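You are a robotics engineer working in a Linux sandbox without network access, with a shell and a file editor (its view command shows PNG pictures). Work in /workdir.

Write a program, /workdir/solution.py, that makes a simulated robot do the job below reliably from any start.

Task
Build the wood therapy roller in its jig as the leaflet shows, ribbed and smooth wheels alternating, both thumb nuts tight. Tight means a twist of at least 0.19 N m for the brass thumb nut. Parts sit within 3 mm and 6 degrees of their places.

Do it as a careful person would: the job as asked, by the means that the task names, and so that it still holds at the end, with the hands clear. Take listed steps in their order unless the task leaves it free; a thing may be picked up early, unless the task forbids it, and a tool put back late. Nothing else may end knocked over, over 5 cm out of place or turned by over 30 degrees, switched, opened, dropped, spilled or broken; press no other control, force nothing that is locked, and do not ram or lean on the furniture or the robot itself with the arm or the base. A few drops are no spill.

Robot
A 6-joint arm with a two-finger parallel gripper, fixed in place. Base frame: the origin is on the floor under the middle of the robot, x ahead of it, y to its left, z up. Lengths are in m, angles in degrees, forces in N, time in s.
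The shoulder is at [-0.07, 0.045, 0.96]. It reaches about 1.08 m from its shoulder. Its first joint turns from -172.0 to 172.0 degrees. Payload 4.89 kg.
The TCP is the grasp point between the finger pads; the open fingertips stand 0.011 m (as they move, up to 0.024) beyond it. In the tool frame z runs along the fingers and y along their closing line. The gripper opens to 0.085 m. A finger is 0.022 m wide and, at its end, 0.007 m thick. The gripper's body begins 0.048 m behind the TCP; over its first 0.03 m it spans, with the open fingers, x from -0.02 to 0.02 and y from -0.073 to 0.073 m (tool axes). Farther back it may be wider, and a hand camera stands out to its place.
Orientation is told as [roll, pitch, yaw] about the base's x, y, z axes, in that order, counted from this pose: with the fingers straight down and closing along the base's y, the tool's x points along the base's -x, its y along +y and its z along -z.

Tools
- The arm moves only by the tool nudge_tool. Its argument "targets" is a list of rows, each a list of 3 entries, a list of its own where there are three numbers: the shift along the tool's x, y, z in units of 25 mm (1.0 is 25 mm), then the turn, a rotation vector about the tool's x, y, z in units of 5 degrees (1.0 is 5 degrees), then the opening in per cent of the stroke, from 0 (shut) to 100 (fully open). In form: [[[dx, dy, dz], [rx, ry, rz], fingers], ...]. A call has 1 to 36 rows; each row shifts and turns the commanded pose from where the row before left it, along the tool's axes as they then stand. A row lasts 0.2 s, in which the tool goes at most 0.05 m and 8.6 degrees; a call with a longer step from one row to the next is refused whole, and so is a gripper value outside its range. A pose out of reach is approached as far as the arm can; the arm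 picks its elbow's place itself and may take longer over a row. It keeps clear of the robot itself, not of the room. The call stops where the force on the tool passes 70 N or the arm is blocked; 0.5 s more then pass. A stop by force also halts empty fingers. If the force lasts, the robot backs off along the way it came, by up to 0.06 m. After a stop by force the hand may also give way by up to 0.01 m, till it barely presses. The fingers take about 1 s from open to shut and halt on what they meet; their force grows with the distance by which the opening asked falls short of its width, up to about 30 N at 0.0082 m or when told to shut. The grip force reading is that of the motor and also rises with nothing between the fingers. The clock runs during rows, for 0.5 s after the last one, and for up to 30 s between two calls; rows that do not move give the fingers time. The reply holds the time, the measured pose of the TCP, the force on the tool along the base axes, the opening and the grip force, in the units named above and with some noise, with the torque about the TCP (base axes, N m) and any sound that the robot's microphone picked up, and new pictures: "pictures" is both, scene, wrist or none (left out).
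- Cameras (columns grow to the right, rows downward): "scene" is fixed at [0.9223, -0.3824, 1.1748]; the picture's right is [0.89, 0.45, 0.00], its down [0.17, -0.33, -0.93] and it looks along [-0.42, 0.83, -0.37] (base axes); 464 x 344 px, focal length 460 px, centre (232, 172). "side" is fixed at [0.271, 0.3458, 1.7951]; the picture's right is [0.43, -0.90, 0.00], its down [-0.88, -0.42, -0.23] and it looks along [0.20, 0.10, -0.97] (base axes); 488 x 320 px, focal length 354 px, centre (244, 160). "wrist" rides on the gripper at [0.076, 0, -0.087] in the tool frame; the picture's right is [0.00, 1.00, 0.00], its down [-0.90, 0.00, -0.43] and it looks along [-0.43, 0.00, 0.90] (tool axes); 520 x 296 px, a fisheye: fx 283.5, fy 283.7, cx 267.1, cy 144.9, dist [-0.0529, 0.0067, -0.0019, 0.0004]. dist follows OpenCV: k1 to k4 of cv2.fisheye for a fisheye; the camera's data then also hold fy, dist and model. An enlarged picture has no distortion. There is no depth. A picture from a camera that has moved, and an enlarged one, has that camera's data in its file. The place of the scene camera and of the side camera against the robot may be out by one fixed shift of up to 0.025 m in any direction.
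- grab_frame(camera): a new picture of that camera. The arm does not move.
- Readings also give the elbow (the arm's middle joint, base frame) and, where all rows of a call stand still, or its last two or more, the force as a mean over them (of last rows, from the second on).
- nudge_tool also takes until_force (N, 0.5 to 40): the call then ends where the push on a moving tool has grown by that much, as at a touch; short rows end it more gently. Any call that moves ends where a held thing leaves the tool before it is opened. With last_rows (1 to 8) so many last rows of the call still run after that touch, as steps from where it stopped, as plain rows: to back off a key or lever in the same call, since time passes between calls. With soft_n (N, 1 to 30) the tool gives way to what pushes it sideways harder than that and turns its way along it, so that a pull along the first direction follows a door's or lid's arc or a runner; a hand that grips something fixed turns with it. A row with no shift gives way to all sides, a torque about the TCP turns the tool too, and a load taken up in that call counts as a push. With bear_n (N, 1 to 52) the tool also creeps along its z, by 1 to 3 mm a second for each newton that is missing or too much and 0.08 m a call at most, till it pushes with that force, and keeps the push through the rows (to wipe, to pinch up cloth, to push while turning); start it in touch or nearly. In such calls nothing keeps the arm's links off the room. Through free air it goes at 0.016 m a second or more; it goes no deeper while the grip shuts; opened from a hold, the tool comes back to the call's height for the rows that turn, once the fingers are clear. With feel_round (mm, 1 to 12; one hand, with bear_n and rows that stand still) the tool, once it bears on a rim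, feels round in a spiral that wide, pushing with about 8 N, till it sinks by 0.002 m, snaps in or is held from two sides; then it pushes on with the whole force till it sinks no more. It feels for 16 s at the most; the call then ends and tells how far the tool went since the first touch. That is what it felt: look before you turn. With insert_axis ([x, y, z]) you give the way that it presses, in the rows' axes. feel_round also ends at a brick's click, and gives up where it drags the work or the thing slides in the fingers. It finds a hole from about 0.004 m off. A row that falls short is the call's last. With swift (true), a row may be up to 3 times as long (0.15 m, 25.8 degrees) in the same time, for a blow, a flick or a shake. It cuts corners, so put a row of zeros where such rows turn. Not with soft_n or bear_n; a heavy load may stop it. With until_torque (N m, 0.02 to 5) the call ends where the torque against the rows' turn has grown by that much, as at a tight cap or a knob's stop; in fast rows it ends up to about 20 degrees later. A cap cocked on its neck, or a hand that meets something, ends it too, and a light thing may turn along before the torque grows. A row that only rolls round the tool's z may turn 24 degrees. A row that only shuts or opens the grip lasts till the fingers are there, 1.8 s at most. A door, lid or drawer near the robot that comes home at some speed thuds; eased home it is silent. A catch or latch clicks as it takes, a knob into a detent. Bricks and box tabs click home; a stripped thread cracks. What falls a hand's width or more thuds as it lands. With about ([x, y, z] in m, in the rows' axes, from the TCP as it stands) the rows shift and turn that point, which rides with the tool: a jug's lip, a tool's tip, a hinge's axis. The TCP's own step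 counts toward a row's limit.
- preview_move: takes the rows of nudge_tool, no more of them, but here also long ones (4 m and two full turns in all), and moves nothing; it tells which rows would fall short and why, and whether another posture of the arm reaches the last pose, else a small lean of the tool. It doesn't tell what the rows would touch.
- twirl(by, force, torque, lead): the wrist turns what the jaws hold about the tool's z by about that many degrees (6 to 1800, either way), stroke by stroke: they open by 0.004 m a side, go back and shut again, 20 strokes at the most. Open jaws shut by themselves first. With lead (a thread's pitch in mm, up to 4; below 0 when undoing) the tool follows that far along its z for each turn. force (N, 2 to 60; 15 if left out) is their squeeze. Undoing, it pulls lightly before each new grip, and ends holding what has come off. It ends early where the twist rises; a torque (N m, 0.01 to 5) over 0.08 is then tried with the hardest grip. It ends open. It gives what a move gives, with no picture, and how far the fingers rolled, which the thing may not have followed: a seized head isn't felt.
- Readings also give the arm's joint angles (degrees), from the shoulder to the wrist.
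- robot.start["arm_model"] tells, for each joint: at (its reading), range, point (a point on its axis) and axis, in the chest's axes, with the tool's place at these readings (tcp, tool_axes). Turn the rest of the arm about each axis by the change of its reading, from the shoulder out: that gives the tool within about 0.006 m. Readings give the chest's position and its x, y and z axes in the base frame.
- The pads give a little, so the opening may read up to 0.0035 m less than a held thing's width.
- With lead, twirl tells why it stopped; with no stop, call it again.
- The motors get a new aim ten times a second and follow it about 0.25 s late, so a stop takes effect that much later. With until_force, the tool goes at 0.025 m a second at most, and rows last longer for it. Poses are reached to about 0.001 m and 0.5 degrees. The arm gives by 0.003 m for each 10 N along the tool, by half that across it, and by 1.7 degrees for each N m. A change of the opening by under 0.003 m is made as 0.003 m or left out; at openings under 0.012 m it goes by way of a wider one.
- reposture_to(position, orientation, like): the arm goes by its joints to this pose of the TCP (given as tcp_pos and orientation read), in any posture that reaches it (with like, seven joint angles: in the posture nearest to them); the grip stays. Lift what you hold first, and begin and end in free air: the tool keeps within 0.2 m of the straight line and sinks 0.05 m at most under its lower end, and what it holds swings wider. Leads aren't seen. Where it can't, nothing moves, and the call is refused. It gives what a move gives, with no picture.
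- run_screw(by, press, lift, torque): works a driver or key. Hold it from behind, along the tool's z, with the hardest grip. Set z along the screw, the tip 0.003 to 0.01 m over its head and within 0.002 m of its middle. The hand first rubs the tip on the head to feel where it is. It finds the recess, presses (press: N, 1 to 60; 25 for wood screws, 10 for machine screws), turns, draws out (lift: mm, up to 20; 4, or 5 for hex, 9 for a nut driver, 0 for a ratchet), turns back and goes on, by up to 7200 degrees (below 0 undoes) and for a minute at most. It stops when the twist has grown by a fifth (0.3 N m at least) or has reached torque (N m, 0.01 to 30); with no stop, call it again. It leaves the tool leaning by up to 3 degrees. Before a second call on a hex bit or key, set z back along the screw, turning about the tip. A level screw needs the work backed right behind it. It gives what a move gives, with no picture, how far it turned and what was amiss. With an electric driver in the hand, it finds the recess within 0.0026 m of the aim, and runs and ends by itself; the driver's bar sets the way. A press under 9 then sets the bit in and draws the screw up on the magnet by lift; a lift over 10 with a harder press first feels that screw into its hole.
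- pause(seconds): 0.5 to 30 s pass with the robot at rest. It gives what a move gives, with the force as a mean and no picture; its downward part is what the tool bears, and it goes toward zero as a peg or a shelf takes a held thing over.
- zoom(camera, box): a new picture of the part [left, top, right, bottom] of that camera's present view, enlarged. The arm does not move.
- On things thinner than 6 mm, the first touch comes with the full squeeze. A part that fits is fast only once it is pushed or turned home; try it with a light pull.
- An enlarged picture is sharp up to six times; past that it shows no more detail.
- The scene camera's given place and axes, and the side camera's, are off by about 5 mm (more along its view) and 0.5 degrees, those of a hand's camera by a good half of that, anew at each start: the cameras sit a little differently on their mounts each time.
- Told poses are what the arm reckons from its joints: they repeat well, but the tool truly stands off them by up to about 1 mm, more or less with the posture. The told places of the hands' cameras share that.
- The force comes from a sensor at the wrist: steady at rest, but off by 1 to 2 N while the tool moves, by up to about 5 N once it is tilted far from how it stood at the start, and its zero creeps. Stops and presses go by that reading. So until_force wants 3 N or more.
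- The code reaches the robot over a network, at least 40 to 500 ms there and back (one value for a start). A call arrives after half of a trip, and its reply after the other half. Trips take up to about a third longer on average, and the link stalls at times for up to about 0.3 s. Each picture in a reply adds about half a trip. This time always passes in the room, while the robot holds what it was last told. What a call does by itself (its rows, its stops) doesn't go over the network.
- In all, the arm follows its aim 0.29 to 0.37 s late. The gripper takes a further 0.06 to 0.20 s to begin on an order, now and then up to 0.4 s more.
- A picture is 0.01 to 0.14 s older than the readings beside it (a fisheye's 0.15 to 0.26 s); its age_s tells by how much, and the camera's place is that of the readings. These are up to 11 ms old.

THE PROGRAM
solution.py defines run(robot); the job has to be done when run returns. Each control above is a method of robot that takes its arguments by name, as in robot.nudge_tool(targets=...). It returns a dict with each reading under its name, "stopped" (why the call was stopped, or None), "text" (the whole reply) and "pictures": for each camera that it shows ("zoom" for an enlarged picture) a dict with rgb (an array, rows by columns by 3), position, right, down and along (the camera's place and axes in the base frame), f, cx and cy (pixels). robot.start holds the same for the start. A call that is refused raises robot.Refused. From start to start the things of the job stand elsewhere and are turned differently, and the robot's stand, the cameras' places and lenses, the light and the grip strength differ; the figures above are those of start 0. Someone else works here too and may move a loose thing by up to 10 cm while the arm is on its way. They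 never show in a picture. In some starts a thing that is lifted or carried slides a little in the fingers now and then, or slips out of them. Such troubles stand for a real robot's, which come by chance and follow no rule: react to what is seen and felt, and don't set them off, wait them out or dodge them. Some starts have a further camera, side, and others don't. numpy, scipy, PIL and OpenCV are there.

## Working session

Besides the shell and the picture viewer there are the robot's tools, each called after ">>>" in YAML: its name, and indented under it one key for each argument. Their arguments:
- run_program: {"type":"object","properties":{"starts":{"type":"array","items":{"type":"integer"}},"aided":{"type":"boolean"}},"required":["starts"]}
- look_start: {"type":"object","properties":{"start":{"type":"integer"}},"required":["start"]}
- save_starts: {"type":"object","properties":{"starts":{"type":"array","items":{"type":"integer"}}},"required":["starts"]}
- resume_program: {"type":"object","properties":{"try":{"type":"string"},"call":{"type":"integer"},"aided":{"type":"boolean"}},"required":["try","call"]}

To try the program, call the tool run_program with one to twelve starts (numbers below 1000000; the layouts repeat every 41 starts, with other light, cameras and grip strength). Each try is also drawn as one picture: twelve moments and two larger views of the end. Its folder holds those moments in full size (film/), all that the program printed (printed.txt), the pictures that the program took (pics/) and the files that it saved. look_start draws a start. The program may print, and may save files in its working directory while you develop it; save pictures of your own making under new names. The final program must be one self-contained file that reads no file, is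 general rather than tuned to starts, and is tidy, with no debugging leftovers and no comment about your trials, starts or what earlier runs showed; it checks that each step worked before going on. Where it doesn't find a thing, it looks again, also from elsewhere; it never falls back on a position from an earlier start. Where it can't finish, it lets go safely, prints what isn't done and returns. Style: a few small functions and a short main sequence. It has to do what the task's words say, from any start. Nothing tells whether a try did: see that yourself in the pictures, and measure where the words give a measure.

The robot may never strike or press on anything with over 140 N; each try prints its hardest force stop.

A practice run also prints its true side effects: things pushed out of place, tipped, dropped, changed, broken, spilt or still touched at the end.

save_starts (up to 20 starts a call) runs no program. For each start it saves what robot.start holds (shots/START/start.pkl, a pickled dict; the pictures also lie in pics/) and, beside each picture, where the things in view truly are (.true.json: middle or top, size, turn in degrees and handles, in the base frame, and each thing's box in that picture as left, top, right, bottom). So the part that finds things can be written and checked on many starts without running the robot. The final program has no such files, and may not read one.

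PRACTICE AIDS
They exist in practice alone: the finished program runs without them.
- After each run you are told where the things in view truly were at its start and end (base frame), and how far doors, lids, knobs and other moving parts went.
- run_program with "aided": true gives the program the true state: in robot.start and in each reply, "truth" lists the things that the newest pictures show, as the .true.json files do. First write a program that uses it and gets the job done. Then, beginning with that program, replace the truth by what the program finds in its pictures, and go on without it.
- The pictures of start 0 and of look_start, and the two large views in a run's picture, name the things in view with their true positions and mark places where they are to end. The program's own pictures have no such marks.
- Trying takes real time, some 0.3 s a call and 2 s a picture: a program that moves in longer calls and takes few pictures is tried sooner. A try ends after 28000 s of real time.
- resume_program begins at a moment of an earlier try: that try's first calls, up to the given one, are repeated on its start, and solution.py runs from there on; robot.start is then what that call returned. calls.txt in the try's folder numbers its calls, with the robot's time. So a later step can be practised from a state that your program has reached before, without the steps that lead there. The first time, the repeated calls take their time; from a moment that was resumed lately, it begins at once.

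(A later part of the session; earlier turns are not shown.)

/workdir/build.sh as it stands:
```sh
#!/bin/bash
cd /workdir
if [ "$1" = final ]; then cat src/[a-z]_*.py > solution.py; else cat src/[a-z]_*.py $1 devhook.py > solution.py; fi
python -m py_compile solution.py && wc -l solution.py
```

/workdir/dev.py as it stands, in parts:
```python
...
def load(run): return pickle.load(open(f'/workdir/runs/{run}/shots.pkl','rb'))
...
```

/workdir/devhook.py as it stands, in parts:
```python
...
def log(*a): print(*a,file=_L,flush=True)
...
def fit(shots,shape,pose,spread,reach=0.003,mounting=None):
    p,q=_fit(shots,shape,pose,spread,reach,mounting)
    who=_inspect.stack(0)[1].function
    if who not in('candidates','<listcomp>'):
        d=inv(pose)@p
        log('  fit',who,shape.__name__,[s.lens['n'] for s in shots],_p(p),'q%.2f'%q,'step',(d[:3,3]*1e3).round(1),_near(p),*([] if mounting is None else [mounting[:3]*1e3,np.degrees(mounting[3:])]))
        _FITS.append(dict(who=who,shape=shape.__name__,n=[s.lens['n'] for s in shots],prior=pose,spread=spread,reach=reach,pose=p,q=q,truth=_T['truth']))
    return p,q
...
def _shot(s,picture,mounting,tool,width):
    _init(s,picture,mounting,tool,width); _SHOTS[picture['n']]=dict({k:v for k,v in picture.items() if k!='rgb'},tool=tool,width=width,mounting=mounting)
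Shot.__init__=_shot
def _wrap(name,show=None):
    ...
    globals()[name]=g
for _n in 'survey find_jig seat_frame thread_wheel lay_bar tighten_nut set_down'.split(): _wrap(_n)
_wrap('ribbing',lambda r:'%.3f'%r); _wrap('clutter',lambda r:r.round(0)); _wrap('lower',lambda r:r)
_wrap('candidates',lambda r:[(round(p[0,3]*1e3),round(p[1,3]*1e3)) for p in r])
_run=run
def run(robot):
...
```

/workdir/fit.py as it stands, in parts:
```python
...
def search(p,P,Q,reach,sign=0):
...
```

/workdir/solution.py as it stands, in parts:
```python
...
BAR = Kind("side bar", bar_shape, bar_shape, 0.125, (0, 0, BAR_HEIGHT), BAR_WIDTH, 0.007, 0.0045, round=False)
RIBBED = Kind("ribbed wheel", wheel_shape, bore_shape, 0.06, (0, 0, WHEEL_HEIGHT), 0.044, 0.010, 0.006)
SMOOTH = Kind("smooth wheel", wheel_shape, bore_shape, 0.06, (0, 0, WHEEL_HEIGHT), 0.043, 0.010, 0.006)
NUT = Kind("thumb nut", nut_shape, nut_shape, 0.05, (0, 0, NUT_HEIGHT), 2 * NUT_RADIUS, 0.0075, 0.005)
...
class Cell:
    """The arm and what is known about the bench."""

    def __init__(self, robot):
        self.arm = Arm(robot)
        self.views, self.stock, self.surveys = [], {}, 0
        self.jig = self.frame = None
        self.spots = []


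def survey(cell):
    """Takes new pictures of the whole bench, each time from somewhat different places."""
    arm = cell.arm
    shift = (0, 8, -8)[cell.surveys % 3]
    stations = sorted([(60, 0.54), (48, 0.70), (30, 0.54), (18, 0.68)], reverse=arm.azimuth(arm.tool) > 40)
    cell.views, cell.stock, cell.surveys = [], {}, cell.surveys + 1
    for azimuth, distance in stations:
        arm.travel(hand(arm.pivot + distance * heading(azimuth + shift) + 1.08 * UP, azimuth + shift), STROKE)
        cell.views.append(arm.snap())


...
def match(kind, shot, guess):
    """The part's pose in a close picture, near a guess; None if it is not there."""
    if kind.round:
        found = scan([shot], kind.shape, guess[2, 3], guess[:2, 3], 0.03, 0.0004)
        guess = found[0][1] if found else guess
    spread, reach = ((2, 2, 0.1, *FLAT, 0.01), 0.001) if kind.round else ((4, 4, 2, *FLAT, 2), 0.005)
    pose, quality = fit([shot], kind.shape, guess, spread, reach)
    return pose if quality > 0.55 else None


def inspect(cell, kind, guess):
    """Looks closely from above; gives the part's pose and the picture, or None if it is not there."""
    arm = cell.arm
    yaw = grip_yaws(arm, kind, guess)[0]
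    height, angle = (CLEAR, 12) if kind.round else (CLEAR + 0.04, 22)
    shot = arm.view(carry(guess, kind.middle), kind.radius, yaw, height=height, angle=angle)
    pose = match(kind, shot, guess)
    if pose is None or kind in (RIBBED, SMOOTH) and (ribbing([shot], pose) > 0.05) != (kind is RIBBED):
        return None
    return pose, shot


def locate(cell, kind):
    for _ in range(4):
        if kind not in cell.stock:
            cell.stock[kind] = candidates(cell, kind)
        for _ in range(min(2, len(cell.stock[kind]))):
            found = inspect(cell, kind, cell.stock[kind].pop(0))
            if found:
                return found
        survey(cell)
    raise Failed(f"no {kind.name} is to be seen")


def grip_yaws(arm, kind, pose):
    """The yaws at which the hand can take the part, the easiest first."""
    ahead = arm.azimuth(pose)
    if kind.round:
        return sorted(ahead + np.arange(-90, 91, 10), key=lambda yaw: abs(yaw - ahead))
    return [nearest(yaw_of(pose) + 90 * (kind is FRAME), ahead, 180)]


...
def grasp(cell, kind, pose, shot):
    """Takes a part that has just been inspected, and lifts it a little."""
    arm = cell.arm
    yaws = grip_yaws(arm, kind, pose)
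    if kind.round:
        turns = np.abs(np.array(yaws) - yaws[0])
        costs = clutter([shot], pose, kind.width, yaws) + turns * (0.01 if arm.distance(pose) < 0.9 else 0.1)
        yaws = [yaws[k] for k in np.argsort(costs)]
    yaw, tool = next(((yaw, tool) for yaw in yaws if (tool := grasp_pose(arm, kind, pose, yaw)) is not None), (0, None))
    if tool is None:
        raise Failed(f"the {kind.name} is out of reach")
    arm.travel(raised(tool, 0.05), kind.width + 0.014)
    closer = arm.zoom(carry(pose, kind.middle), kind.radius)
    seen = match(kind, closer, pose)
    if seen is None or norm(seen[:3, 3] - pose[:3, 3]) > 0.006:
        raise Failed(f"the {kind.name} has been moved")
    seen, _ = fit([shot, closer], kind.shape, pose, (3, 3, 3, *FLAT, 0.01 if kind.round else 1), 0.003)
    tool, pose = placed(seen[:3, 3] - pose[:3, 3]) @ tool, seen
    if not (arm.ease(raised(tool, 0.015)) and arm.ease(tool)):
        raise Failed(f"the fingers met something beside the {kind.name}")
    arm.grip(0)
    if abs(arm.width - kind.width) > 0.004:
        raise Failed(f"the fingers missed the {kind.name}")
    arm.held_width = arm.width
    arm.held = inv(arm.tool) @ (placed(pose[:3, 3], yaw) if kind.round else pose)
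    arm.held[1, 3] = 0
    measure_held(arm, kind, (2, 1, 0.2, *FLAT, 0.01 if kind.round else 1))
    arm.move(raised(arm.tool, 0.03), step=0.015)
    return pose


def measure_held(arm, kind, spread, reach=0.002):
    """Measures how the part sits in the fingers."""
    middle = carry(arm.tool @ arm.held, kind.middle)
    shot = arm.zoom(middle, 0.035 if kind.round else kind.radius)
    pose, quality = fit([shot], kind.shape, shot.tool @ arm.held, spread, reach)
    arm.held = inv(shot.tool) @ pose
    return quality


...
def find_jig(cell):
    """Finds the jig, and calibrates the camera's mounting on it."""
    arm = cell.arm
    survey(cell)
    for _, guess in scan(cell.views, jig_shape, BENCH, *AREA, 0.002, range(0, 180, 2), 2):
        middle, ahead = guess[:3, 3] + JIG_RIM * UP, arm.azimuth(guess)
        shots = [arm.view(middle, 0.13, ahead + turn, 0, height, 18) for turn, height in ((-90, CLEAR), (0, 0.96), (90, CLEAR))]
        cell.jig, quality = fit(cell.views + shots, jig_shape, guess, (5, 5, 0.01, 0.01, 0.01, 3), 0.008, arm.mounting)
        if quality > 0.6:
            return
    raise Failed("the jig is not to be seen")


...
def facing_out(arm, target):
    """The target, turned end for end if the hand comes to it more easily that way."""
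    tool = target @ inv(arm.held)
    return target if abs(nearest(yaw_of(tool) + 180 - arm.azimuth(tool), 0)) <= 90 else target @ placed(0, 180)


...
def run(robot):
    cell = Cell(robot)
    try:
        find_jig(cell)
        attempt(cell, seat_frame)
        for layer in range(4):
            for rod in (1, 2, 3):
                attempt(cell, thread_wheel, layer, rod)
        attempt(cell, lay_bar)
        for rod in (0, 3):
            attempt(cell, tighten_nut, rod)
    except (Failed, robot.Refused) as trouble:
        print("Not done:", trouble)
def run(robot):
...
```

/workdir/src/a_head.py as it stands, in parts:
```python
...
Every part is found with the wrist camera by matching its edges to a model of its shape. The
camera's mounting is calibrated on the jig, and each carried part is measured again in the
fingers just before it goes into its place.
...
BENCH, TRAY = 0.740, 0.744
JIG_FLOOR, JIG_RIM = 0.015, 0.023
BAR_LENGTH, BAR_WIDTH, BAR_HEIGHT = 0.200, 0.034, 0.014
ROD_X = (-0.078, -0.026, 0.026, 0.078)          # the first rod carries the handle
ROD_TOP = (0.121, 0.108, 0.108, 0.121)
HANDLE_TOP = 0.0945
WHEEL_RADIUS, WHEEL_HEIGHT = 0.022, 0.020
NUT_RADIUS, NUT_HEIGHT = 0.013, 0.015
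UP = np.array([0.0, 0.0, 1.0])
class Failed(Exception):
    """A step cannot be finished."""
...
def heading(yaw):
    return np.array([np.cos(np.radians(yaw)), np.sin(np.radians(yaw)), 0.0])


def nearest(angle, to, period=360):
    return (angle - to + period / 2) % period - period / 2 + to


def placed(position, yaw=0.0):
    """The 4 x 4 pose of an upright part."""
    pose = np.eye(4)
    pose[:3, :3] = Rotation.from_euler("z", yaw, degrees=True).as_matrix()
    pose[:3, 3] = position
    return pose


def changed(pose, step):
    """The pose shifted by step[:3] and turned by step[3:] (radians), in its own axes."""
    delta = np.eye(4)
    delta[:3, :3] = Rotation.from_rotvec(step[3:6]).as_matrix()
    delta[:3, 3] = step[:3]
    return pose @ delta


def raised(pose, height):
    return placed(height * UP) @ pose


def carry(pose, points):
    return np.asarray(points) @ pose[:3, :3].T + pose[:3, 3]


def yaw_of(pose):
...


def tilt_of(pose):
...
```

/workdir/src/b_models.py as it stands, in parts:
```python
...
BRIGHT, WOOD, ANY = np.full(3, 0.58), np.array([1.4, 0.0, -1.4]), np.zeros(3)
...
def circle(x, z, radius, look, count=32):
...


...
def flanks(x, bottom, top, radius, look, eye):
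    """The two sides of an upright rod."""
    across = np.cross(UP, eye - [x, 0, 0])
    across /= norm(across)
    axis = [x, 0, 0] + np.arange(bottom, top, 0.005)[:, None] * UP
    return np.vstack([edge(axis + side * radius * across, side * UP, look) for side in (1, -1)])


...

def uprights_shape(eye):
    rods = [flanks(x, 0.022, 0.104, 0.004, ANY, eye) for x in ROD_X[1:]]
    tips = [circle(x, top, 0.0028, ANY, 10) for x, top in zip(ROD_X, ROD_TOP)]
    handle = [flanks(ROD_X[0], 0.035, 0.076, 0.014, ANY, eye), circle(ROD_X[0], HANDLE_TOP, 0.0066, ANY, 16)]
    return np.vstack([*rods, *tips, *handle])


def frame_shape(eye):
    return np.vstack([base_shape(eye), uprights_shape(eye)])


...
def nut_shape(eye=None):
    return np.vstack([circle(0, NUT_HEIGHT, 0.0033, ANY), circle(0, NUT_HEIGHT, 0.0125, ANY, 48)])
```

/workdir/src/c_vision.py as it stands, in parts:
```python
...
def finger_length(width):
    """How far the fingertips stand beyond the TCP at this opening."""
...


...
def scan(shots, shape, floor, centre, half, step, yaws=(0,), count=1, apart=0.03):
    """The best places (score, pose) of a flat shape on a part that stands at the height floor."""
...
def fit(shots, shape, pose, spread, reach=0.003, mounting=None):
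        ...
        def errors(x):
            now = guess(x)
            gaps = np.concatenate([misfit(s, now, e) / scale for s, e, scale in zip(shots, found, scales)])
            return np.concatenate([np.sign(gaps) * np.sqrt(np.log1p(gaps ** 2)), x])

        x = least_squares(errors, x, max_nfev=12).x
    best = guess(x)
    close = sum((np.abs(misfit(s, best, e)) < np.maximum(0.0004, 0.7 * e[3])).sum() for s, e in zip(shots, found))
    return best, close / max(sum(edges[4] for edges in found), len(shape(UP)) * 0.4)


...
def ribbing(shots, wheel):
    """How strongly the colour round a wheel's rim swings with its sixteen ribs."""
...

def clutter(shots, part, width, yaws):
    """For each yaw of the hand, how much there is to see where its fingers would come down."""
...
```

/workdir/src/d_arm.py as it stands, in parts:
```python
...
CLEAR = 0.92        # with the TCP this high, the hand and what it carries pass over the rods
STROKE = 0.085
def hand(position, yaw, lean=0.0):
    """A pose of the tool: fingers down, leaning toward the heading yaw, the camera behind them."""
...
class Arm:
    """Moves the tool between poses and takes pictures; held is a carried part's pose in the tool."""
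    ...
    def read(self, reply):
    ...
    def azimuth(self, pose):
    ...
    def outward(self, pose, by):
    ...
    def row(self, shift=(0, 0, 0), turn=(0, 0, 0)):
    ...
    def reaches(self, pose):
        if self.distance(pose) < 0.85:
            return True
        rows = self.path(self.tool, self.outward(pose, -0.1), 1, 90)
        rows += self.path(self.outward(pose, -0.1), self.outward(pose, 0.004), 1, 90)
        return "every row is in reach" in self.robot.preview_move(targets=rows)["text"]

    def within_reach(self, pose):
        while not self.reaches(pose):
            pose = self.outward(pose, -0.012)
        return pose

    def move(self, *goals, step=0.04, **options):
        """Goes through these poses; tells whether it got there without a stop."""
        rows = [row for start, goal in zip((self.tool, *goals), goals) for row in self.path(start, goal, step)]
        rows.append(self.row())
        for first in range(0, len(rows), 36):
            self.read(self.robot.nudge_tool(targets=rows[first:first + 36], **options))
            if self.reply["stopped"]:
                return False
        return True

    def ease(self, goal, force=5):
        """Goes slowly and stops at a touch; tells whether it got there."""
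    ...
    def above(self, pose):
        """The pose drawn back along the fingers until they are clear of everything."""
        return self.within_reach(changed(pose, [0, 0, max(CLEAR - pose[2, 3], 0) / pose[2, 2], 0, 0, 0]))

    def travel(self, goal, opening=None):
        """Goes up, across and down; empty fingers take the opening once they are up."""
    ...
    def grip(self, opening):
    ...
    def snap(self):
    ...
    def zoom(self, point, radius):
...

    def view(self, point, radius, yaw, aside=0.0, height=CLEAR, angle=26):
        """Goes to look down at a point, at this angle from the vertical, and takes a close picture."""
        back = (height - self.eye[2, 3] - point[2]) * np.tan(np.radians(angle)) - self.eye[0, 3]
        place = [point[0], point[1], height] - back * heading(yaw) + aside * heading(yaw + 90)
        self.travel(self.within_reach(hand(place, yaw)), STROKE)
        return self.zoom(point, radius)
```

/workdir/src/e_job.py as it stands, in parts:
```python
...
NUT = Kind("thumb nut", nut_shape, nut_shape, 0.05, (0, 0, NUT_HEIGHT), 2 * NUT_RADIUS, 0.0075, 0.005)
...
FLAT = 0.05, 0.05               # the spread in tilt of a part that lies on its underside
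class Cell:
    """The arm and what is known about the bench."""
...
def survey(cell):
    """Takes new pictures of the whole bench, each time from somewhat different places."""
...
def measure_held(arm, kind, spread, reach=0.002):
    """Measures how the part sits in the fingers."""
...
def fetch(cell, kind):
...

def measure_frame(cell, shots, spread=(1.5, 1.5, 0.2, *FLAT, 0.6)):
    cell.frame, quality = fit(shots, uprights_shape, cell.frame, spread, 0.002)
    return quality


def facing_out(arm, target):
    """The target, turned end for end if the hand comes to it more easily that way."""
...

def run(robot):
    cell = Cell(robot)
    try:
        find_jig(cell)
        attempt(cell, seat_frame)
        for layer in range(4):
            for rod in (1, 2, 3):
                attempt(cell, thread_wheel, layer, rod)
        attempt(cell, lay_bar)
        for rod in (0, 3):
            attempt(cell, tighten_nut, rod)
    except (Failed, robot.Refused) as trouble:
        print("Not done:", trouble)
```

View /workdir/tmp/a.png

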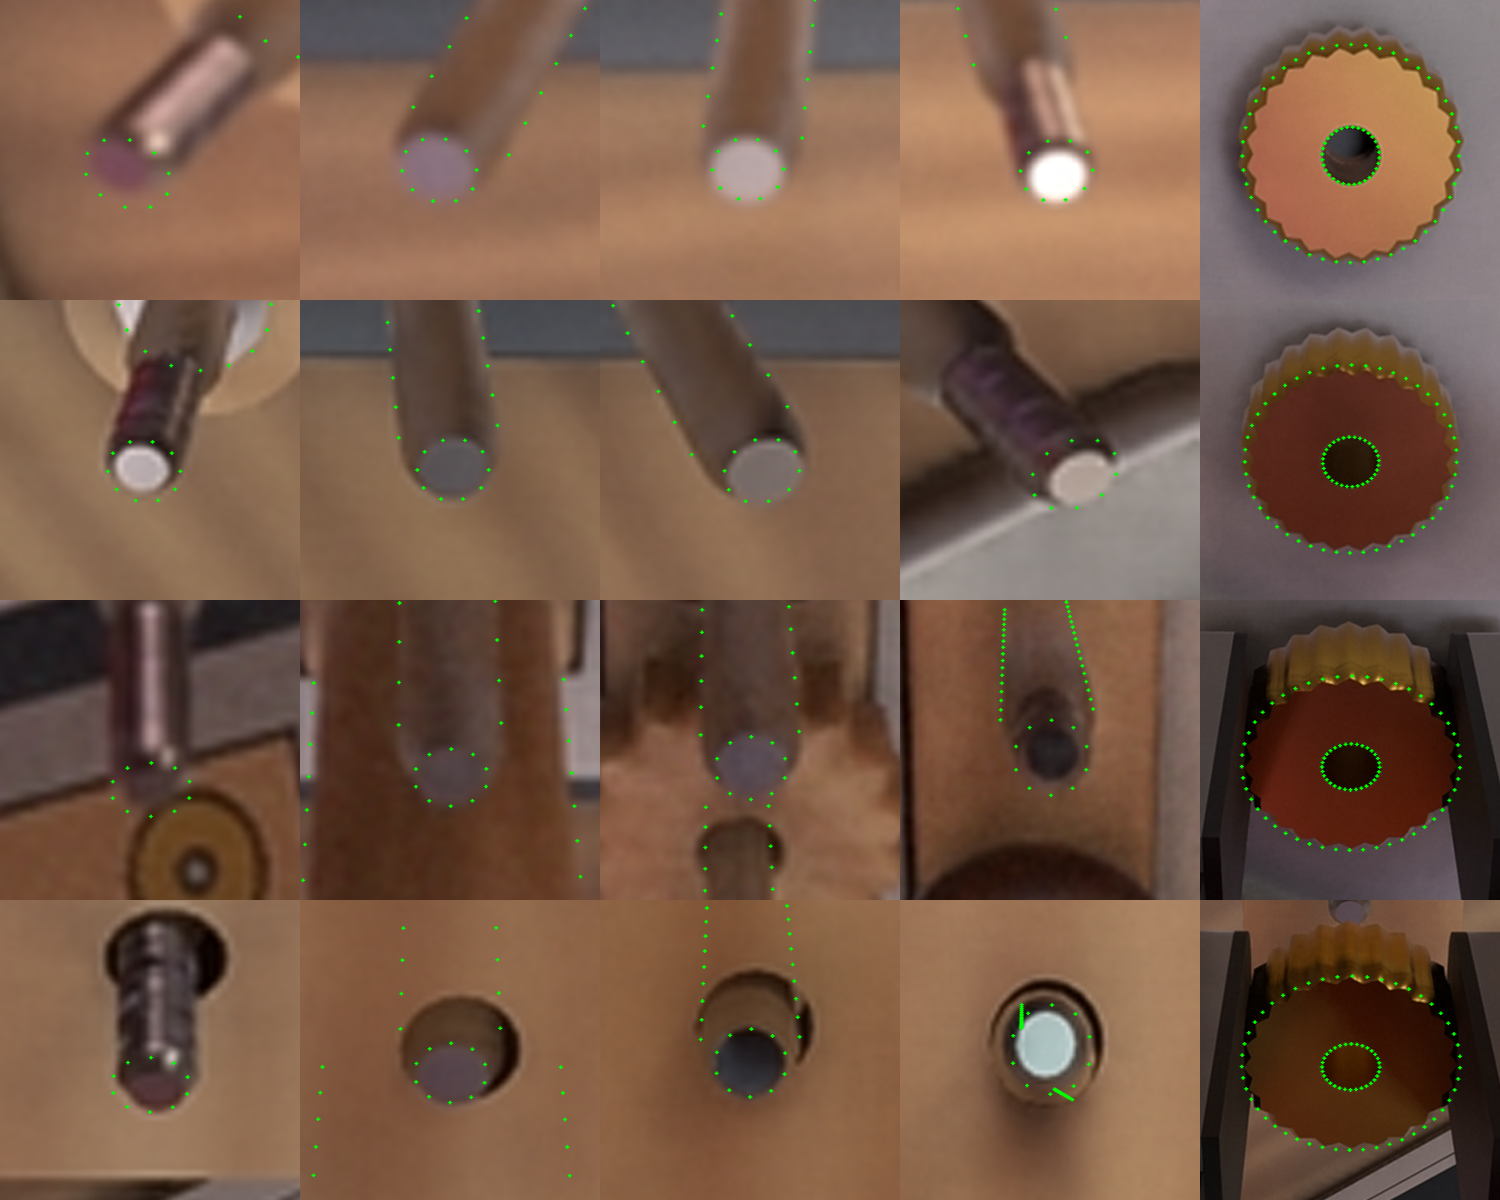

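```bash
cd /workdir && python - <<'E'
s=open('src/b_models.py').read()
a=s.index('def uprights_shape'); b=s.index('def frame_shape')
s=s[:a]+'''def stud_shape(eye, x=0.0):
    return np.vstack([circle(x, ROD_TOP[0], 0.0021, ANY, 12), flanks(x, 0.110, 0.120, 0.0029, ANY, eye)])


def tips_shape(eye):
    return np.vstack([*(stud_shape(eye, x) for x in ROD_X[::3]), *(circle(x, ROD_TOP[1], 0.0028, ANY, 12) for x in ROD_X[1:3])])


def uprights_shape(eye):
    rods = [flanks(x, 0.022, 0.104, 0.004, ANY, eye) for x in ROD_X[1:]]
    handle = [flanks(ROD_X[0], 0.035, 0.076, 0.014, ANY, eye), circle(ROD_X[0], HANDLE_TOP, 0.0066, ANY, 16)]
    return np.vstack([tips_shape(eye), *rods, *handle])


'''+s[b:]
s=s.replace('np.arange(bottom, top, 0.005)','np.linspace(bottom, top, 4 + int((top - bottom) / 0.007))')
s=s.replace('circle(0, NUT_HEIGHT, 0.0033, ANY), circle(0, NUT_HEIGHT, 0.0125, ANY, 48)','circle(0, NUT_HEIGHT, 0.00325, ANY), circle(0, NUT_HEIGHT, 0.0119, ANY, 48)')
open('src/b_models.py','w').write(s)
import pickle
m,f=pickle.load(open('runs/009_start5/meta.pkl','rb'))
mount=m[max(m)]['mounting']; jig=f[0]['pose']; fr=[x for x in f if x['who']=='measure_frame'][-1]['pose']
open('x2.py','w').write(f'''
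def run(robot):
    if 'wrist' not in robot.start.get('pictures',{{}}):
        robot.start=dict(robot.start,pictures=robot.grab_frame(camera='wrist')['pictures'],arm_model={{'point':[[0.06,0,0]]}})
    cell=Cell(robot); arm=cell.arm; arm.mounting[:]={mount.tolist()}; cell.jig=np.array({jig.tolist()}); cell.frame=np.array({fr.tolist()})
'''+'''
    arm.opening=0.04
    stud=cell.frame@placed([ROD_X[3],0,0]); az=arm.azimuth(stud)
    sh=[arm.view(carry(stud,[0,0,0.121]),0.03,az+t,angle=18) for t in (-90,0,90)]
    for k in ([0],[1],[2],[0,2],[0,1,2]): p,q=fit([sh[i] for i in k],stud_shape,stud,(2,2,0.3 if len(k)==1 else 2,*FLAT,0.01),0.0015)
    survey(cell); fetch(cell,NUT)
    target=facing_out(arm,placed(carry(p,[0,0,0.121]),yaw_of(cell.frame)))
    arm.travel(raised(target,0.02)@inv(arm.held)); measure_held(arm,NUT,(4,4,0.2,*FLAT,0.01))
    def rel(): return (carry(inv(target),(arm.tool@arm.held)[:3,3])*1e3).round(1)
    for off,feel in (((0,0),0),((0.001,0),0),((0,-0.001),0),((-0.0016,0),0),((0,0.0016),0),((0.0025,0),1),((0,-0.0025),1)):
        t=target@placed([*off,0])
        arm.ease(raised(t,0.006)@inv(arm.held)); arm.ease(raised(t,0.002)@inv(arm.held)); a=rel()
        arm.ease(raised(t,-0.011)@inv(arm.held),5); log('OFF',off,a,rel())
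        if feel:
            arm.read(robot.nudge_tool(targets=[arm.row()]*10,bear_n=6,feel_round=3)); log('FEEL',rel(),arm.reply['text'][-400:])
        arm.move(raised(arm.tool,0.014),step=0.01)
    arm.ease(raised(target,0.002)@inv(arm.held)); arm.ease(raised(target,-0.011)@inv(arm.held),5); arm.grip(0.04); arm.move(arm.above(arm.tool))
    # breakaway torque of the first nut
    t=hand(carry(cell.frame,[ROD_X[0],0,0.1085+0.027]),10); arm.travel(raised(t,0.02)); arm.ease(t); arm.grip(0)
    for i in range(8):
        arm.read(robot.nudge_tool(targets=[arm.row(turn=(0,0,1.5)),arm.row(),arm.row()])); log('TW',arm.reply['orientation'],arm.reply['wrist_torque'],arm.reply['text'].count('heard'))
    arm.grip(0.04); log(arm.reply['wrist_torque']); arm.move(arm.above(arm.tool))
    # is the jig loose
    t=hand(carry(cell.jig,[0.0,-0.09,0.03]),yaw_of(cell.jig)+90); t[2,3]=0.77
    arm.travel(raised(t,0.03),0.0); arm.ease(t); arm.ease(placed(0.045*heading(yaw_of(cell.jig)+90))@t,15); robot.pause(seconds=1); arm.ease(t); arm.move(arm.above(arm.tool))
''')
E
./build.sh x2.py
```

```text
884 solution.py
```

>>> resume_program:
  try: "009_start5"
  call: 112
  aided: true

```text
start 5: the program ran to its end; ended at 553 s after 87 calls; force stops 0; side effects: none; picture: runs/010_start5/film.png
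truly, at the start (base frame, m): roller jig middle [0.603, 0.465, 0.751], turned -170.0 degrees; roller frame middle [0.809, 0.327, 0.805], turned 44.0 degrees; side bar middle [0.854, 0.28, 0.751], turned 44.0 degrees; ribbed pale wheel middle [0.405, 0.66, 0.754], turned -45.0 degrees; smooth dark wheel middle [0.301, 0.66, 0.754], turned -45.0 degrees; ribbed pale wheel middle [0.457, 0.817, 0.754], turned -45.0 degrees; smooth dark wheel middle [0.457, 0.712, 0.754], turned -45.0 degrees; ribbed pale wheel middle [0.386, 0.552, 0.754], turned -117.0 degrees; smooth dark wheel middle [0.572, 0.722, 0.754], turned -105.0 degrees; ribbed pale wheel middle [0.353, 0.607, 0.754], turned -45.0 degrees; smooth dark wheel middle [0.405, 0.764, 0.754], turned -45.0 degrees; ribbed pale wheel middle [0.51, 0.66, 0.754], turned -45.0 degrees; smooth dark wheel middle [0.353, 0.712, 0.754], turned -45.0 degrees; ribbed pale wheel middle [0.51, 0.764, 0.754], turned -45.0 degrees; smooth dark wheel middle [0.457, 0.607, 0.754], turned -45.0 degrees; brass thumb nut middle [0.864, 0.212, 0.751], turned -46.0 degrees
truly, at the end (base frame, m): roller jig middle [0.601, 0.476, 0.751], turned -169.0 degrees; roller frame middle [0.599, 0.476, 0.82], turned -169.0 degrees; side bar middle [0.6, 0.476, 0.861], turned 11.0 degrees; ribbed pale wheel middle [0.405, 0.66, 0.754], turned -45.0 degrees; smooth dark wheel middle [0.301, 0.66, 0.754], turned -45.0 degrees; ribbed pale wheel middle [0.457, 0.817, 0.754], turned -45.0 degrees; smooth dark wheel middle [0.457, 0.712, 0.754], turned -45.0 degrees; ribbed pale wheel middle [0.386, 0.552, 0.754], turned -117.0 degrees; smooth dark wheel middle [0.572, 0.722, 0.754], turned -105.0 degrees; ribbed pale wheel middle [0.353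, 0.607, 0.754], turned -45.0 degrees; smooth dark wheel middle [0.405, 0.764, 0.754], turned -45.0 degrees; ribbed pale wheel middle [0.51, 0.66, 0.754], turned -45.0 degrees; smooth dark wheel middle [0.353, 0.712, 0.754], turned -45.0 degrees; ribbed pale wheel middle [0.51, 0.764, 0.754], turned -45.0 degrees; smooth dark wheel middle [0.457, 0.607, 0.754], turned -45.0 degrees; brass thumb nut middle [0.677, 0.491, 0.872], turned -74.0 degrees
solution.py:111: RuntimeWarning: invalid value encountered in divide
  across /= norm(across)
```

```bash
cd /workdir; f=$(ls -d runs/010*)/log.txt; grep -v '^    #' $f | grep -v -e clutter -e candid | cut -c1-220; tail -9 $f | cut -c1-330
```

```text
  fit run stud_shape [3] [525.1 452.0 754.9 y-169.9 t0.2] q0.95 step [ 0.  -0.3  0. ] true roller frame d=[-77.9 -13. ] dz=-0.1 yaw-170 tilt0
  fit run stud_shape [5] [525.2 451.6 754.9 y-169.9 t0.2] q1.00 step [-0.   0.1  0. ] true roller frame d=[-77.8 -13.4] dz=-0.1 yaw-170 tilt0
  fit run stud_shape [7] [525.4 451.4 754.9 y-169.9 t0.2] q0.95 step [-0.2  0.3  0. ] true roller frame d=[-77.6 -13.6] dz=-0.1 yaw-170 tilt0
  fit run stud_shape [3, 7] [525.2 451.7 753.9 y-169.9 t0.2] q0.98 step [-0.1  0.  -1. ] true roller frame d=[-77.8 -13.3] dz=-1.1 yaw-170 tilt0
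  fit run stud_shape [3, 5, 7] [525.2 451.7 754.1 y-169.9 t0.2] q0.98 step [-0.1 -0.  -0.8] true roller frame d=[-77.8 -13.3] dz=-0.9 yaw-170 tilt0
survey
  fit match nut_shape [21] [921.5 267.6 743.0 y0.0 t0.0] q0.80 step [-0.1 -0.4  0. ] true roller jig d=[ 318.5 -197.4] dz=3.0 yaw-170 tilt0
  fit match nut_shape [25] [921.7 267.3 743.0 y-0.0 t0.0] q0.81 step [-0.2  0.1  0. ] true roller jig d=[ 318.7 -197.7] dz=3.0 yaw-170 tilt0
  fit grasp nut_shape [21, 25] [921.3 267.4 743.7 y0.0 t0.0] q0.82 step [-0.2 -0.2  0.7] true roller jig d=[ 318.3 -197.6] dz=3.7 yaw-170 tilt0
  fit measure_held nut_shape [29] [921.2 267.4 743.5 y7.3 t0.0] q0.76 step [-0.2  0.5  0. ] true roller jig d=[ 318.2 -197.6] dz=3.5 yaw-170 tilt0
  fit measure_held nut_shape [34] [526.3 452.3 895.5 y9.9 t0.0] q0.80 step [-0.1 -0.   0.1] true side bar d=[-76.7 -12.7] dz=45.5 yaw9 tilt0
OFF (0, 0) [-0.  -0.3  1.3] [ 0.3 -0.2 -4.9]
OFF (0.001, 0) [1.4 0.3 2.4] [1.5 0.2 2.1]
OFF (0, -0.001) [-0.5 -1.3  2.4] [-0.1 -0.9  1.3]
OFF (-0.0016, 0) [-1.2 -0.5  1.9] [-1.2 -0.4  1.4]
OFF (0, 0.0016) [-0.3  1.6  2.1] [-0.3  1.9  1.4]
OFF (0.0025, 0) [2.3 0.1 1.6] [ 2.4 -0.1  1. ]
FEEL [ 1.4  0.3 -6.1] 7.6, 0.0, 93.1, 121.2, 90.0, 22.1]
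elbow: [0.223, 0.1111, 1.337]
joints allow a turn about the tool's z of: [150.0, -190.0]
the tool went since the first touch: [-0.0009, 0.0002, -0.0071]
chest position: [0.0, 0.0, 0.9599]
chest axes: [[1.0, 0.0, 0.0], [0.0, 1.0, 0.0], [0.0, 0.0, 1.0]]
stopped in row 10: it sank and bears again, or is held from two sides; the commanded pose is now the measured one
OFF (0, -0.0025) [ 0.1 -2.6  1.9] [ 0.1 -2.1  1.3]
FEEL [-0.8 -4.1 -0.2] .23, 1.13, 3.7]
wrist_torque: [0.21, -0.02, -0.04]
grip_width: 0.0259
gripper_force: 21.8
joint angles: [31.8, 26.6, 0.0, 93.8, 121.2, 89.9, 21.0]
elbow: [0.2178, 0.106, 1.3401]
joints allow a turn about the tool's z of: [150.0, -190.0]
the tool went since the first touch: [-0.0007, -0.0019, -0.0017]
chest position: [0.0, 0.0, 0.9599]
chest axes: [[1.0, 0.0, 0.0], [0.0, 1.0, 0.0], [0.0, 0.0, 1.0]]
TW [0.1, 0.1, 8.9] [-0.09, -0.12, 0.09] 0
TW [0.0, 0.1, 7.5] [-0.11, -0.06, 0.05] 0
TW [-0.1, 0.1, 5.7] [-0.09, -0.06, 0.02] 0
TW [-0.1, 0.1, 4.2] [-0.07, -0.03, 0.01] 0
TW [-0.2, 0.1, 2.6] [-0.02, 0.01, 0.0] 0
TW [-0.2, 0.1, 1.0] [-0.03, -0.05, -0.01] 0
TW [-0.2, 0.0, -0.1] [0.0, -0.03, 0.07] 0
TW [-0.3, 0.0, -1.4] [-0.02, -0.12, 0.1] 0
[-0.02, -0.05, -0.01]
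{'n': 87, 'grab_frame': 5, '#grab_frame': 5, 'nudge_tool': 205, '#nudge_tool': 67, 'zoom': 6, '#zoom': 7, 'preview_move': 3, '#preview_move': 7, 'pause': 3, '#pause': 1} cpu 1.77107246 real 224.22408294677734
[-0.02, -0.05, -0.01]
    #81 t536 rows2 g47  -> [679.3 478.8 920.7] [-0.3, 0.0, -2.0] w40.0 F[-0.7, 0.0, -0.7] 
    #82 t541 rows20 g0  -> [618.4 376.2 799.2] [0.0, -0.4, 100.2] w0.0 F[0.1, 0.5, -0.2] 
    #83 t543 rows5 g0 until_force=5 -> [618.5 376.4 770.1] [0.2, 0.1, 100.7] w0.0 F[0.1, 0.5, -0.2] 
    #84 t546 rows7 g0 until_force=15 -> [611.9 416.6 770.8] [-0.3, 0.5, 100.2] w0.0 F[0.7, -12.0, 3.0] 
    #85 pause {'seconds': 1} clock: 548.0 | tcp_pos: [0.6119, 0.4166, 0.7708] | orientation: [-0.3, 0.5, 100.2] | force: [0.9, -11.5, 3.1] | mean force: [0.96, -11.71, 2.83] | wrist_torque: [-0.18, -0.06, 0.07] | grip_width: 0.0 | gripper_force: 17.7
    #86 t551 rows7 g0 until_force=5 -> [616.8 379.9 768.6] [0.2, -0.2, 100.2] w0.0 F[0.0, 1.4, 0.3] 
    #87 t553 rows6 g0  -> [617.  379.1 920.5] [0.2, -0.2, 100.2] w0.0 F[-0.3, 0.7, -1.0] 
{'n': 87, 'grab_frame': 5, '#grab_frame': 5, 'nudge_tool': 205, '#nudge_tool': 67, 'zoom': 6, '#zoom': 7, 'preview_move': 3, '#preview_move': 7, 'pause': 3, '#pause': 1} cpu 1.77107246 real 224.22408294677734
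```

```bash
cd /workdir && python - <<'E'
s=open('src/b_models.py').read().replace('across /= norm(across)','across /= max(norm(across), 1e-9)'); open('src/b_models.py','w').write(s)
s=open('src/c_vision.py').read().replace('len(shape(UP)) * 0.4','len(shape(np.ones(3))) * 0.4'); open('src/c_vision.py','w').write(s)
s=open('src/d_arm.py').read()
a=s.index('    def within_reach'); b=s.index('    def move')
s=s[:a]+'''    def leaning(self, pose):
        """The pose, leaned outward about the fingertips as far as it takes to be within reach."""
        tips = placed(carry(pose, [0, 0, 0.024]), self.azimuth(pose))
        for lean in (0, 1.5, 3, 5, 8, 12, 18):
            leaned = changed(tips, [0, 0, 0, 0, -np.radians(lean), 0]) @ inv(tips) @ pose
            if self.reaches(leaned):
                return leaned
        raise Failed("a place is out of reach")

'''+s[b:]
s=s.replace('return self.within_reach(changed(pose, [0, 0, max(CLEAR','return self.leaning(changed(pose, [0, 0, max(CLEAR')
s=s.replace('''        self.travel(self.within_reach(hand(place, yaw)), STROKE)
''','''        pose = hand(place, yaw)
        while not self.reaches(pose):
            pose = self.outward(pose, -0.015)
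        self.travel(pose, STROKE)
''').replace('def view(self, point, radius, yaw, aside=0.0, height=CLEAR, angle=26):','def view(self, point, radius, yaw, height=CLEAR, angle=18):').replace(' - back * heading(yaw) + aside * heading(yaw + 90)',' - back * heading(yaw)')
s=s.replace("self.outward(pose, 0.004)","self.outward(pose, 0.002)")
open('src/d_arm.py','w').write(s)
E
cat > src/e_job.py <<'E'


# ---------------------------------------------------------------- finding parts

@dataclass(frozen=True)
class Kind:
    name: str
    coarse: object      # its shape for a search from afar
    shape: object       # its shape from close by
    middle: float       # the height that a close picture of it is aimed at
    radius: float       # how much such a picture has to show
    width: float        # between the fingers
    hold: float         # where the pads press, above its underside
    beyond: float       # how far the fingertips reach past that
    round: bool = True


FRAME = Kind("frame", wooden_base_shape, frame_shape, 0.04, 0.125, 0.060, 0.092, 0.014, round=False)
BAR = Kind("side bar", bar_shape, bar_shape, BAR_HEIGHT, 0.125, BAR_WIDTH, 0.007, 0.0045, round=False)
RIBBED = Kind("ribbed wheel", wheel_shape, bore_shape, WHEEL_HEIGHT, 0.06, 0.0432, 0.010, 0.006)
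SMOOTH = Kind("smooth wheel", wheel_shape, bore_shape, WHEEL_HEIGHT, 0.06, 0.0428, 0.010, 0.006)
NUT = Kind("thumb nut", nut_shape, nut_shape, NUT_HEIGHT, 0.05, 0.0255, 0.0075, 0.005)

AREA = (0.65, 0.45), 0.5        # the middle and half the side of the square that is searched
FLAT = 0.05, 0.05               # the spread in tilt of a part that lies on its underside


class Cell:
    """The arm and what is known about the bench."""

    def __init__(self, robot):
        self.arm = Arm(robot)
        self.views, self.stock, self.surveys = [], {}, 0
        self.jig = self.frame = None
        self.in_hand = None     # the kind of the part that was taken last, and where it lay
        self.spots = []         # places within easy reach that parts have been taken from


def survey(cell):
    """Takes new pictures of the whole bench, each time from somewhat different places."""
    arm = cell.arm
    shift = (0, 8, -8)[cell.surveys % 3]
    stations = sorted([(60, 0.54), (48, 0.70), (30, 0.54), (18, 0.68)], reverse=arm.azimuth(arm.tool) > 40)
    cell.views, cell.stock, cell.surveys = [], {}, cell.surveys + 1
    for azimuth, distance in stations:
        arm.travel(hand(arm.pivot + distance * heading(azimuth + shift) + 1.08 * UP, azimuth + shift), STROKE)
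        cell.views.append(arm.snap())


def in_jig(cell, pose):
    x, y, _ = carry(inv(cell.jig), pose[:3, 3])
    return abs(x) < 0.11 and abs(y) < 0.025


def candidates(cell, kind, doubt):
    """Where the survey shows this kind of part, the best place first; with doubt, less clear ones too."""
    views = cell.views
    if kind.round:
        found = scan(views, kind.coarse, TRAY - 0.001, *AREA, 0.001 if kind is NUT else 0.0015, count=16, apart=0.018)
    else:
        found = scan(views, kind.coarse, TRAY, *AREA, 0.002, range(0, 180, 2), 5, 0.02)
        found = [fit(views, kind.shape, pose @ placed(0, turn), (4, 4, 2, *FLAT, 2), 0.005)[::-1]
                 for _, pose in found for turn in ((0, 180) if kind is FRAME else (0,))]
        found.sort(key=lambda item: -item[0])
    least = (0.6 if kind.coarse is wheel_shape else 0.5) - 0.05 * doubt
    poses = [pose for score, pose in found if score > least and not in_jig(cell, pose)]
    if kind.coarse is not wheel_shape:
        return poses[:2 + doubt]
    poses = [pose for pose in poses if doubt > 1 or (paleness(views, pose) > 4.92) == (kind is RIBBED)]
    return sorted(poses, key=cell.arm.distance) if not doubt else poses


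def match(kind, shot, guess):
    """The part's pose in a close picture, near a guess; None if it is not there."""
    if kind.round:
        guesses = [pose for _, pose in scan([shot], kind.shape, guess[2, 3], guess[:2, 3], 0.03, 0.0004)]
        fits = [fit([shot], kind.shape, pose, (2, 2, 0.1, *FLAT, 0.01), 0.001) for pose in guesses]
    else:
        guesses = [guess, guess @ placed(0, 180)] if kind is FRAME else [guess]
        fits = [fit([shot], kind.shape, pose, (4, 4, 2, *FLAT, 2), 0.005) for pose in guesses]
    pose, quality = max(fits, key=lambda item: item[1], default=(None, 0))
    return pose if quality > 0.5 else None


def inspect(arm, kind, guess):
    """Looks closely from above; gives the part's pose and the picture, or None if it is not there."""
    height, angle = (CLEAR, 12) if kind.round else (CLEAR + 0.04, 22)
    shot = arm.view(carry(guess, kind.middle * UP), kind.radius, grip_yaws(arm, kind, guess)[0], height, angle)
    pose = match(kind, shot, guess)
    if pose is None or kind.coarse is wheel_shape and (ribbing([shot], pose) > 0.05) != (kind is RIBBED):
        return None
    return pose, shot


def locate(cell, kind):
    for doubt in (0, 0, 1, 2):
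        if kind not in cell.stock:
            cell.stock[kind] = candidates(cell, kind, doubt)
        while cell.stock[kind]:
            found = inspect(cell.arm, kind, cell.stock[kind][0])
            if found:
                return found
            cell.stock[kind].pop(0)
        survey(cell)
    raise Failed(f"no {kind.name} is to be seen")


def find_jig(cell, calibrate=False):
    """Finds the jig, and on request calibrates the camera's mounting on it."""
    arm = cell.arm
    for _ in range(3):
        survey(cell)
        for _, guess in scan(cell.views, jig_shape, BENCH, *AREA, 0.002, range(0, 180, 2), 2):
            middle, ahead = guess[:3, 3] + JIG_RIM * UP, arm.azimuth(guess)
            shots = [arm.view(middle, 0.13, ahead + turn, 0.96 - abs(turn) / 2250) for turn in (-90, 0, 90)]
            mounting = np.zeros(6) if calibrate else None
            pose, quality = fit(cell.views + shots, jig_shape, guess, (5, 5, 0.01, 0.01, 0.01, 3), 0.008, mounting)
            if quality > 0.5:
                arm.mounting = mounting if calibrate else arm.mounting
                cell.jig = pose
                return
    raise Failed("the jig is not to be seen")


def jig_in_place(cell, shot):
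    pose, quality = fit([shot], jig_shape, cell.jig, (2, 2, 0.3, *FLAT, 1), 0.004)
    return quality > 0.3 and norm(pose[:3, 3] - cell.jig[:3, 3]) < 0.003


def measure_frame(cell, guess, shape=uprights_shape):
    """Measures the frame from both sides, and checks that it stands in the jig."""
    arm = cell.arm
    yaw = nearest(yaw_of(guess), arm.azimuth(guess), 180)
    shots = [arm.view(carry(guess, 0.09 * UP), 0.11, yaw + turn, 0.98) for turn in (-60, 60)]
    fits = [fit(shots, shape, guess @ placed(0, turn), (2, 2, 2, 1, 1, 1), 0.003) for turn in (0, 180)]
    pose, quality = max(fits, key=lambda item: item[1])
    if quality < 0.4 or abs(pose[2, 3] - BENCH - JIG_FLOOR) > 0.0025 or tilt_of(pose) > 2:
        raise Failed("the frame does not stand in the jig")
    cell.frame = placed([*carry(pose, 0.11 * UP)[:2], pose[2, 3]], yaw_of(pose))


# ---------------------------------------------------------------- taking and placing parts

def grip_yaws(arm, kind, pose):
    """The yaws at which the hand can take the part, the easiest first."""
    ahead = arm.azimuth(pose)
    if kind.round:
        return sorted(ahead + np.arange(-90, 91, 10), key=lambda yaw: abs(yaw - ahead))
    return [nearest(yaw_of(pose) + 90 * (kind is FRAME), ahead, 180)]


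def plan_grasp(arm, kind, pose, shot):
    """The yaw with most room for the fingers, and the most upright pose of the tool that reaches."""
    yaws = np.array(grip_yaws(arm, kind, pose))
    if kind.round:
        turns = np.abs(yaws - yaws[0]) * (0.01 if arm.distance(pose) < 0.9 else 0.1)
        yaws = yaws[np.argsort(clutter([shot], pose, kind.width, yaws) + turns)]
    for yaw in yaws:
        for lean in range(0, 43, 6):
            shift = [-0.011 * np.sin(np.radians(lean)), 0, kind.beyond - finger_length(kind.width)]
            tool = changed(hand(carry(pose, kind.hold * UP), yaw, lean), [*shift, 0, 0, 0])
            if arm.reaches(raised(tool, 0.05)):
                return yaw, tool
    raise Failed(f"the {kind.name} is out of reach")


def grasp(cell, kind, pose, shot):
    """Takes a part that has just been inspected, and lifts it a little."""
    arm = cell.arm
    yaw, tool = plan_grasp(arm, kind, pose, shot)
    arm.travel(raised(tool, 0.05), kind.width + 0.014)
    closer = arm.zoom(carry(pose, kind.middle * UP), kind.radius)
    seen = match(kind, closer, pose)
    if seen is None or norm(seen[:3, 3] - pose[:3, 3]) > 0.006:
        raise Failed(f"the {kind.name} has been moved")
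    seen, _ = fit([shot, closer], kind.shape, pose, (3, 3, 3, *FLAT, 0.01 if kind.round else 1), 0.003)
    tool = placed(seen[:3, 3] - pose[:3, 3]) @ tool
    if not (arm.ease(raised(tool, 0.015)) and arm.ease(tool)) and arm.tool[2, 3] > tool[2, 3] + 0.003:
        raise Failed(f"the fingers met something beside the {kind.name}")
    arm.grip(0)
    if abs(arm.width - kind.width) > 0.004:
        raise Failed(f"the fingers missed the {kind.name}")
    cell.in_hand = kind, placed(seen[:3, 3], yaw) if kind.round else seen
    arm.held, arm.held_width = inv(arm.tool) @ cell.in_hand[1], arm.width
    arm.held[1, 3] = 0
    measure_held(arm, kind, (2, 1, 0.2, *FLAT, 0.01 if kind.round else 1))
    arm.move(raised(arm.tool, 0.03), step=0.015)


def measure_held(arm, kind, spread, reach=0.002):
    """Measures how the part sits in the fingers."""
    shot = arm.zoom(carry(arm.tool @ arm.held, kind.middle * UP), 0.035 if kind.round else kind.radius)
    pose, quality = fit([shot], kind.shape, shot.tool @ arm.held, spread, reach)
    arm.held = inv(shot.tool) @ pose
    return quality


def release(arm):
    arm.grip(arm.held_width + 0.013)
    arm.move(raised(arm.tool, 0.025), arm.above(raised(arm.tool, 0.025)))


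def set_down(arm, pose):
    arm.travel(raised(pose, 0.03) @ inv(arm.held))
    arm.ease(raised(pose, -0.006) @ inv(arm.held))
    release(arm)


def fetch(cell, kind):
    """Takes a part. A round one that only a leaning hand reaches is brought nearer and taken again."""
    arm = cell.arm
    grasp(cell, kind, *locate(cell, kind))
    if kind.round and arm.tool[2, 2] > -0.999:
        spot = placed(min(cell.spots, key=lambda spot: norm(spot - arm.tool[:3, 3])))
        set_down(arm, spot @ placed(0, arm.azimuth(spot)))
        cell.stock[kind][0] = spot
        grasp(cell, kind, *locate(cell, kind))
    if arm.distance(cell.in_hand[1]) < 0.87:
        cell.spots.append(cell.in_hand[1][:3, 3])


def facing_out(arm, target):
    """The target, turned end for end if the hand comes to it more easily that way."""
    tool = target @ inv(arm.held)
    return target if abs(nearest(yaw_of(tool) + 180 - arm.azimuth(tool), 0)) <= 90 else target @ placed(0, 180)


def lower(cell, target, entry, accuracy=0.001):
    """Lowers the held part into its place, which it meets at the height entry above it.

    Where it lands on an edge, it is lifted and tried a little to the side.
    """
    arm, kind = cell.arm, cell.in_hand[0]

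    def aim(height, aside=0):
        return arm.leaning(target @ placed(aside + height * UP) @ inv(arm.held))

    arm.travel(aim(entry + 0.02))
    measure_held(arm, kind, (4, 4, 0.2, *FLAT, 0.01) if kind.round else (4, 4, 6, 2, 2, 2), 0.004)
    if not jig_in_place(cell, arm.snap()):
        raise Failed("the jig has been moved")
    for aside in [0, 0, *(2 * accuracy * heading(yaw) for yaw in (0, 180, 60, 240, 120, 300))]:
        for _ in range(3):
            goal = aim(entry + 0.004, aside)
            arm.ease(goal)
            if norm(arm.tool[:2, 3] - goal[:2, 3]) < accuracy:
                break
        arm.ease(aim(-0.003, aside), 6)
        if (arm.tool @ arm.held)[2, 3] < target[2, 3] + 0.003:
            cell.stock.get(kind, [None]).pop(0)
            return
        arm.move(raised(arm.tool, 0.004))
    raise Failed(f"the {kind.name} does not go into its place")


# ---------------------------------------------------------------- the steps

def seat_frame(cell):
    fetch(cell, FRAME)
    target = facing_out(cell.arm, raised(cell.jig, JIG_FLOOR))
    lower(cell, target, JIG_RIM - JIG_FLOOR)
    release(cell.arm)
    measure_frame(cell, target)


def thread_wheel(cell, layer, rod):
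    arm = cell.arm
    kind = RIBBED if (layer + rod) % 2 else SMOOTH
    fetch(cell, kind)
    seat = BAR_HEIGHT + layer * WHEEL_HEIGHT
    lowest = max(seat, ROD_TOP[rod] - 0.062)
    lower(cell, facing_out(arm, cell.frame @ placed([ROD_X[rod], 0, lowest])), ROD_TOP[rod] - lowest)
    release(arm)
    shot = arm.zoom(carry(cell.frame, 0.1 * UP), 0.11)
    cell.frame, _ = fit([shot], tips_shape, cell.frame, (1, 1, 0.1, *FLAT, 0.4), 0.0015)
    wheel = cell.frame @ placed([ROD_X[rod], 0, seat])
    ribbing([shot], wheel), paleness([shot], wheel)


def lay_bar(cell):
    fetch(cell, BAR)
    lower(cell, facing_out(cell.arm, raised(cell.frame, HANDLE_TOP)), ROD_TOP[0] - HANDLE_TOP)
    release(cell.arm)


def tighten_nut(cell, rod):
    arm = cell.arm
    stud = cell.frame @ placed([ROD_X[rod], 0, 0])
    shots = [arm.view(carry(stud, ROD_TOP[rod] * UP), 0.03, arm.azimuth(stud) + turn) for turn in (70, -70)]
    stud, _ = fit(shots, stud_shape, stud, (2, 2, 0.5, *FLAT, 0.01), 0.002)
    fetch(cell, NUT)
    lower(cell, facing_out(arm, raised(stud, ROD_TOP[rod] - 0.005)), 0.005, 0.0004)
    arm.held = None
    for _ in range(5):
        arm.read(arm.robot.twirl(by=1800, force=15, torque=0.3, lead=1.0))
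        if "rose to the torque" in arm.reply["text"]:
            break
    shot = arm.zoom(carry(stud, 0.12 * UP), 0.04)
    fit([shot], nut_shape, raised(stud, HANDLE_TOP + BAR_HEIGHT), (0.5, 0.5, 4, *FLAT, 0.01), 0.003)
    release(arm)


def recover(cell):
    """Puts back what is held, and makes sure again where the jig and the frame are."""
    arm = cell.arm
    if arm.held is not None:
        set_down(arm, cell.in_hand[1])
    else:
        arm.grip(max(arm.opening, arm.held_width + 0.013))
    shot = arm.view(carry(cell.jig, JIG_RIM * UP), 0.13, arm.azimuth(cell.jig), 0.96)
    if not jig_in_place(cell, shot):
        find_jig(cell)
    if cell.frame is not None:
        measure_frame(cell, raised(cell.jig, JIG_FLOOR), tips_shape)


def attempt(cell, step, *arguments):
    for _ in range(6):
        try:
            return step(cell, *arguments)
        except Failed as trouble:
            reason = trouble
        recover(cell)
    raise reason


def run(robot):
    cell = Cell(robot)
    try:
        find_jig(cell, calibrate=True)
        attempt(cell, seat_frame)
        for layer in range(4):
            for rod in (1, 2, 3):
                attempt(cell, thread_wheel, layer, rod)
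        attempt(cell, lay_bar)
        for rod in (0, 3):
            attempt(cell, tighten_nut, rod)
    except (Failed, robot.Refused) as trouble:
        print("Not done:", trouble)
E
python - <<'E'
s=open('/workdir/devhook.py').read()
s=s.replace("tighten_nut set_down'","tighten_nut set_down recover'").replace("_wrap('lower',lambda r:r)","_wrap('paleness_dev',lambda r:r)")
s=s.replace("_run=run","""_pal=paleness
def paleness(shots,w):
    r=_pal(shots,w)
    if len(shots)==1: log('   paleness %.2f'%r)
    return r
_run=run""")
s=s.replace("mounting=mounting)\nShot","mounting=mounting.copy())\nShot")
open('/workdir/devhook.py','w').write(s)
E
cat > rep.py <<'E'
import sys,glob,re
for d in sorted(glob.glob(f'/workdir/runs/{sys.argv[1]}*')):
    L=open(d+'/log.txt').read().split('\n'); step=''; out=[]
    for l in L:
        if re.match('(seat|thread|lay|tighten)',l): step=l.replace('thread_wheel ','w').replace('tighten_','').replace(' ','')
        if l.startswith('!!'): out.append(f'{step}: '+l.split(':',1)[1].strip())
        if 'Traceback' in l: out.append('CRASH')
        if 'heard' in l: out.append(f'{step}: '+re.search(r'heard: [^|]*',l)[0])
        if l.startswith('set_down'): out.append(f'{step}: set_down')
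    tw=[(re.search(r'rolled: (\S+)',l)[1]+('T' if 'rose to' in l else '!' if 'stopped' in l else '')) for l in L if 'twirl {' in l]
    print(d.split('/')[-1],'last',step,'surveys',sum(l=='survey' for l in L),'descents',sum('until_force=6' in l for l in L),tw,re.search(r'real \d+',L[-2])[0] if 'real' in L[-2] else '')
    print('    '+'; '.join(out))
E
./build.sh
```

```text
902 solution.py
```

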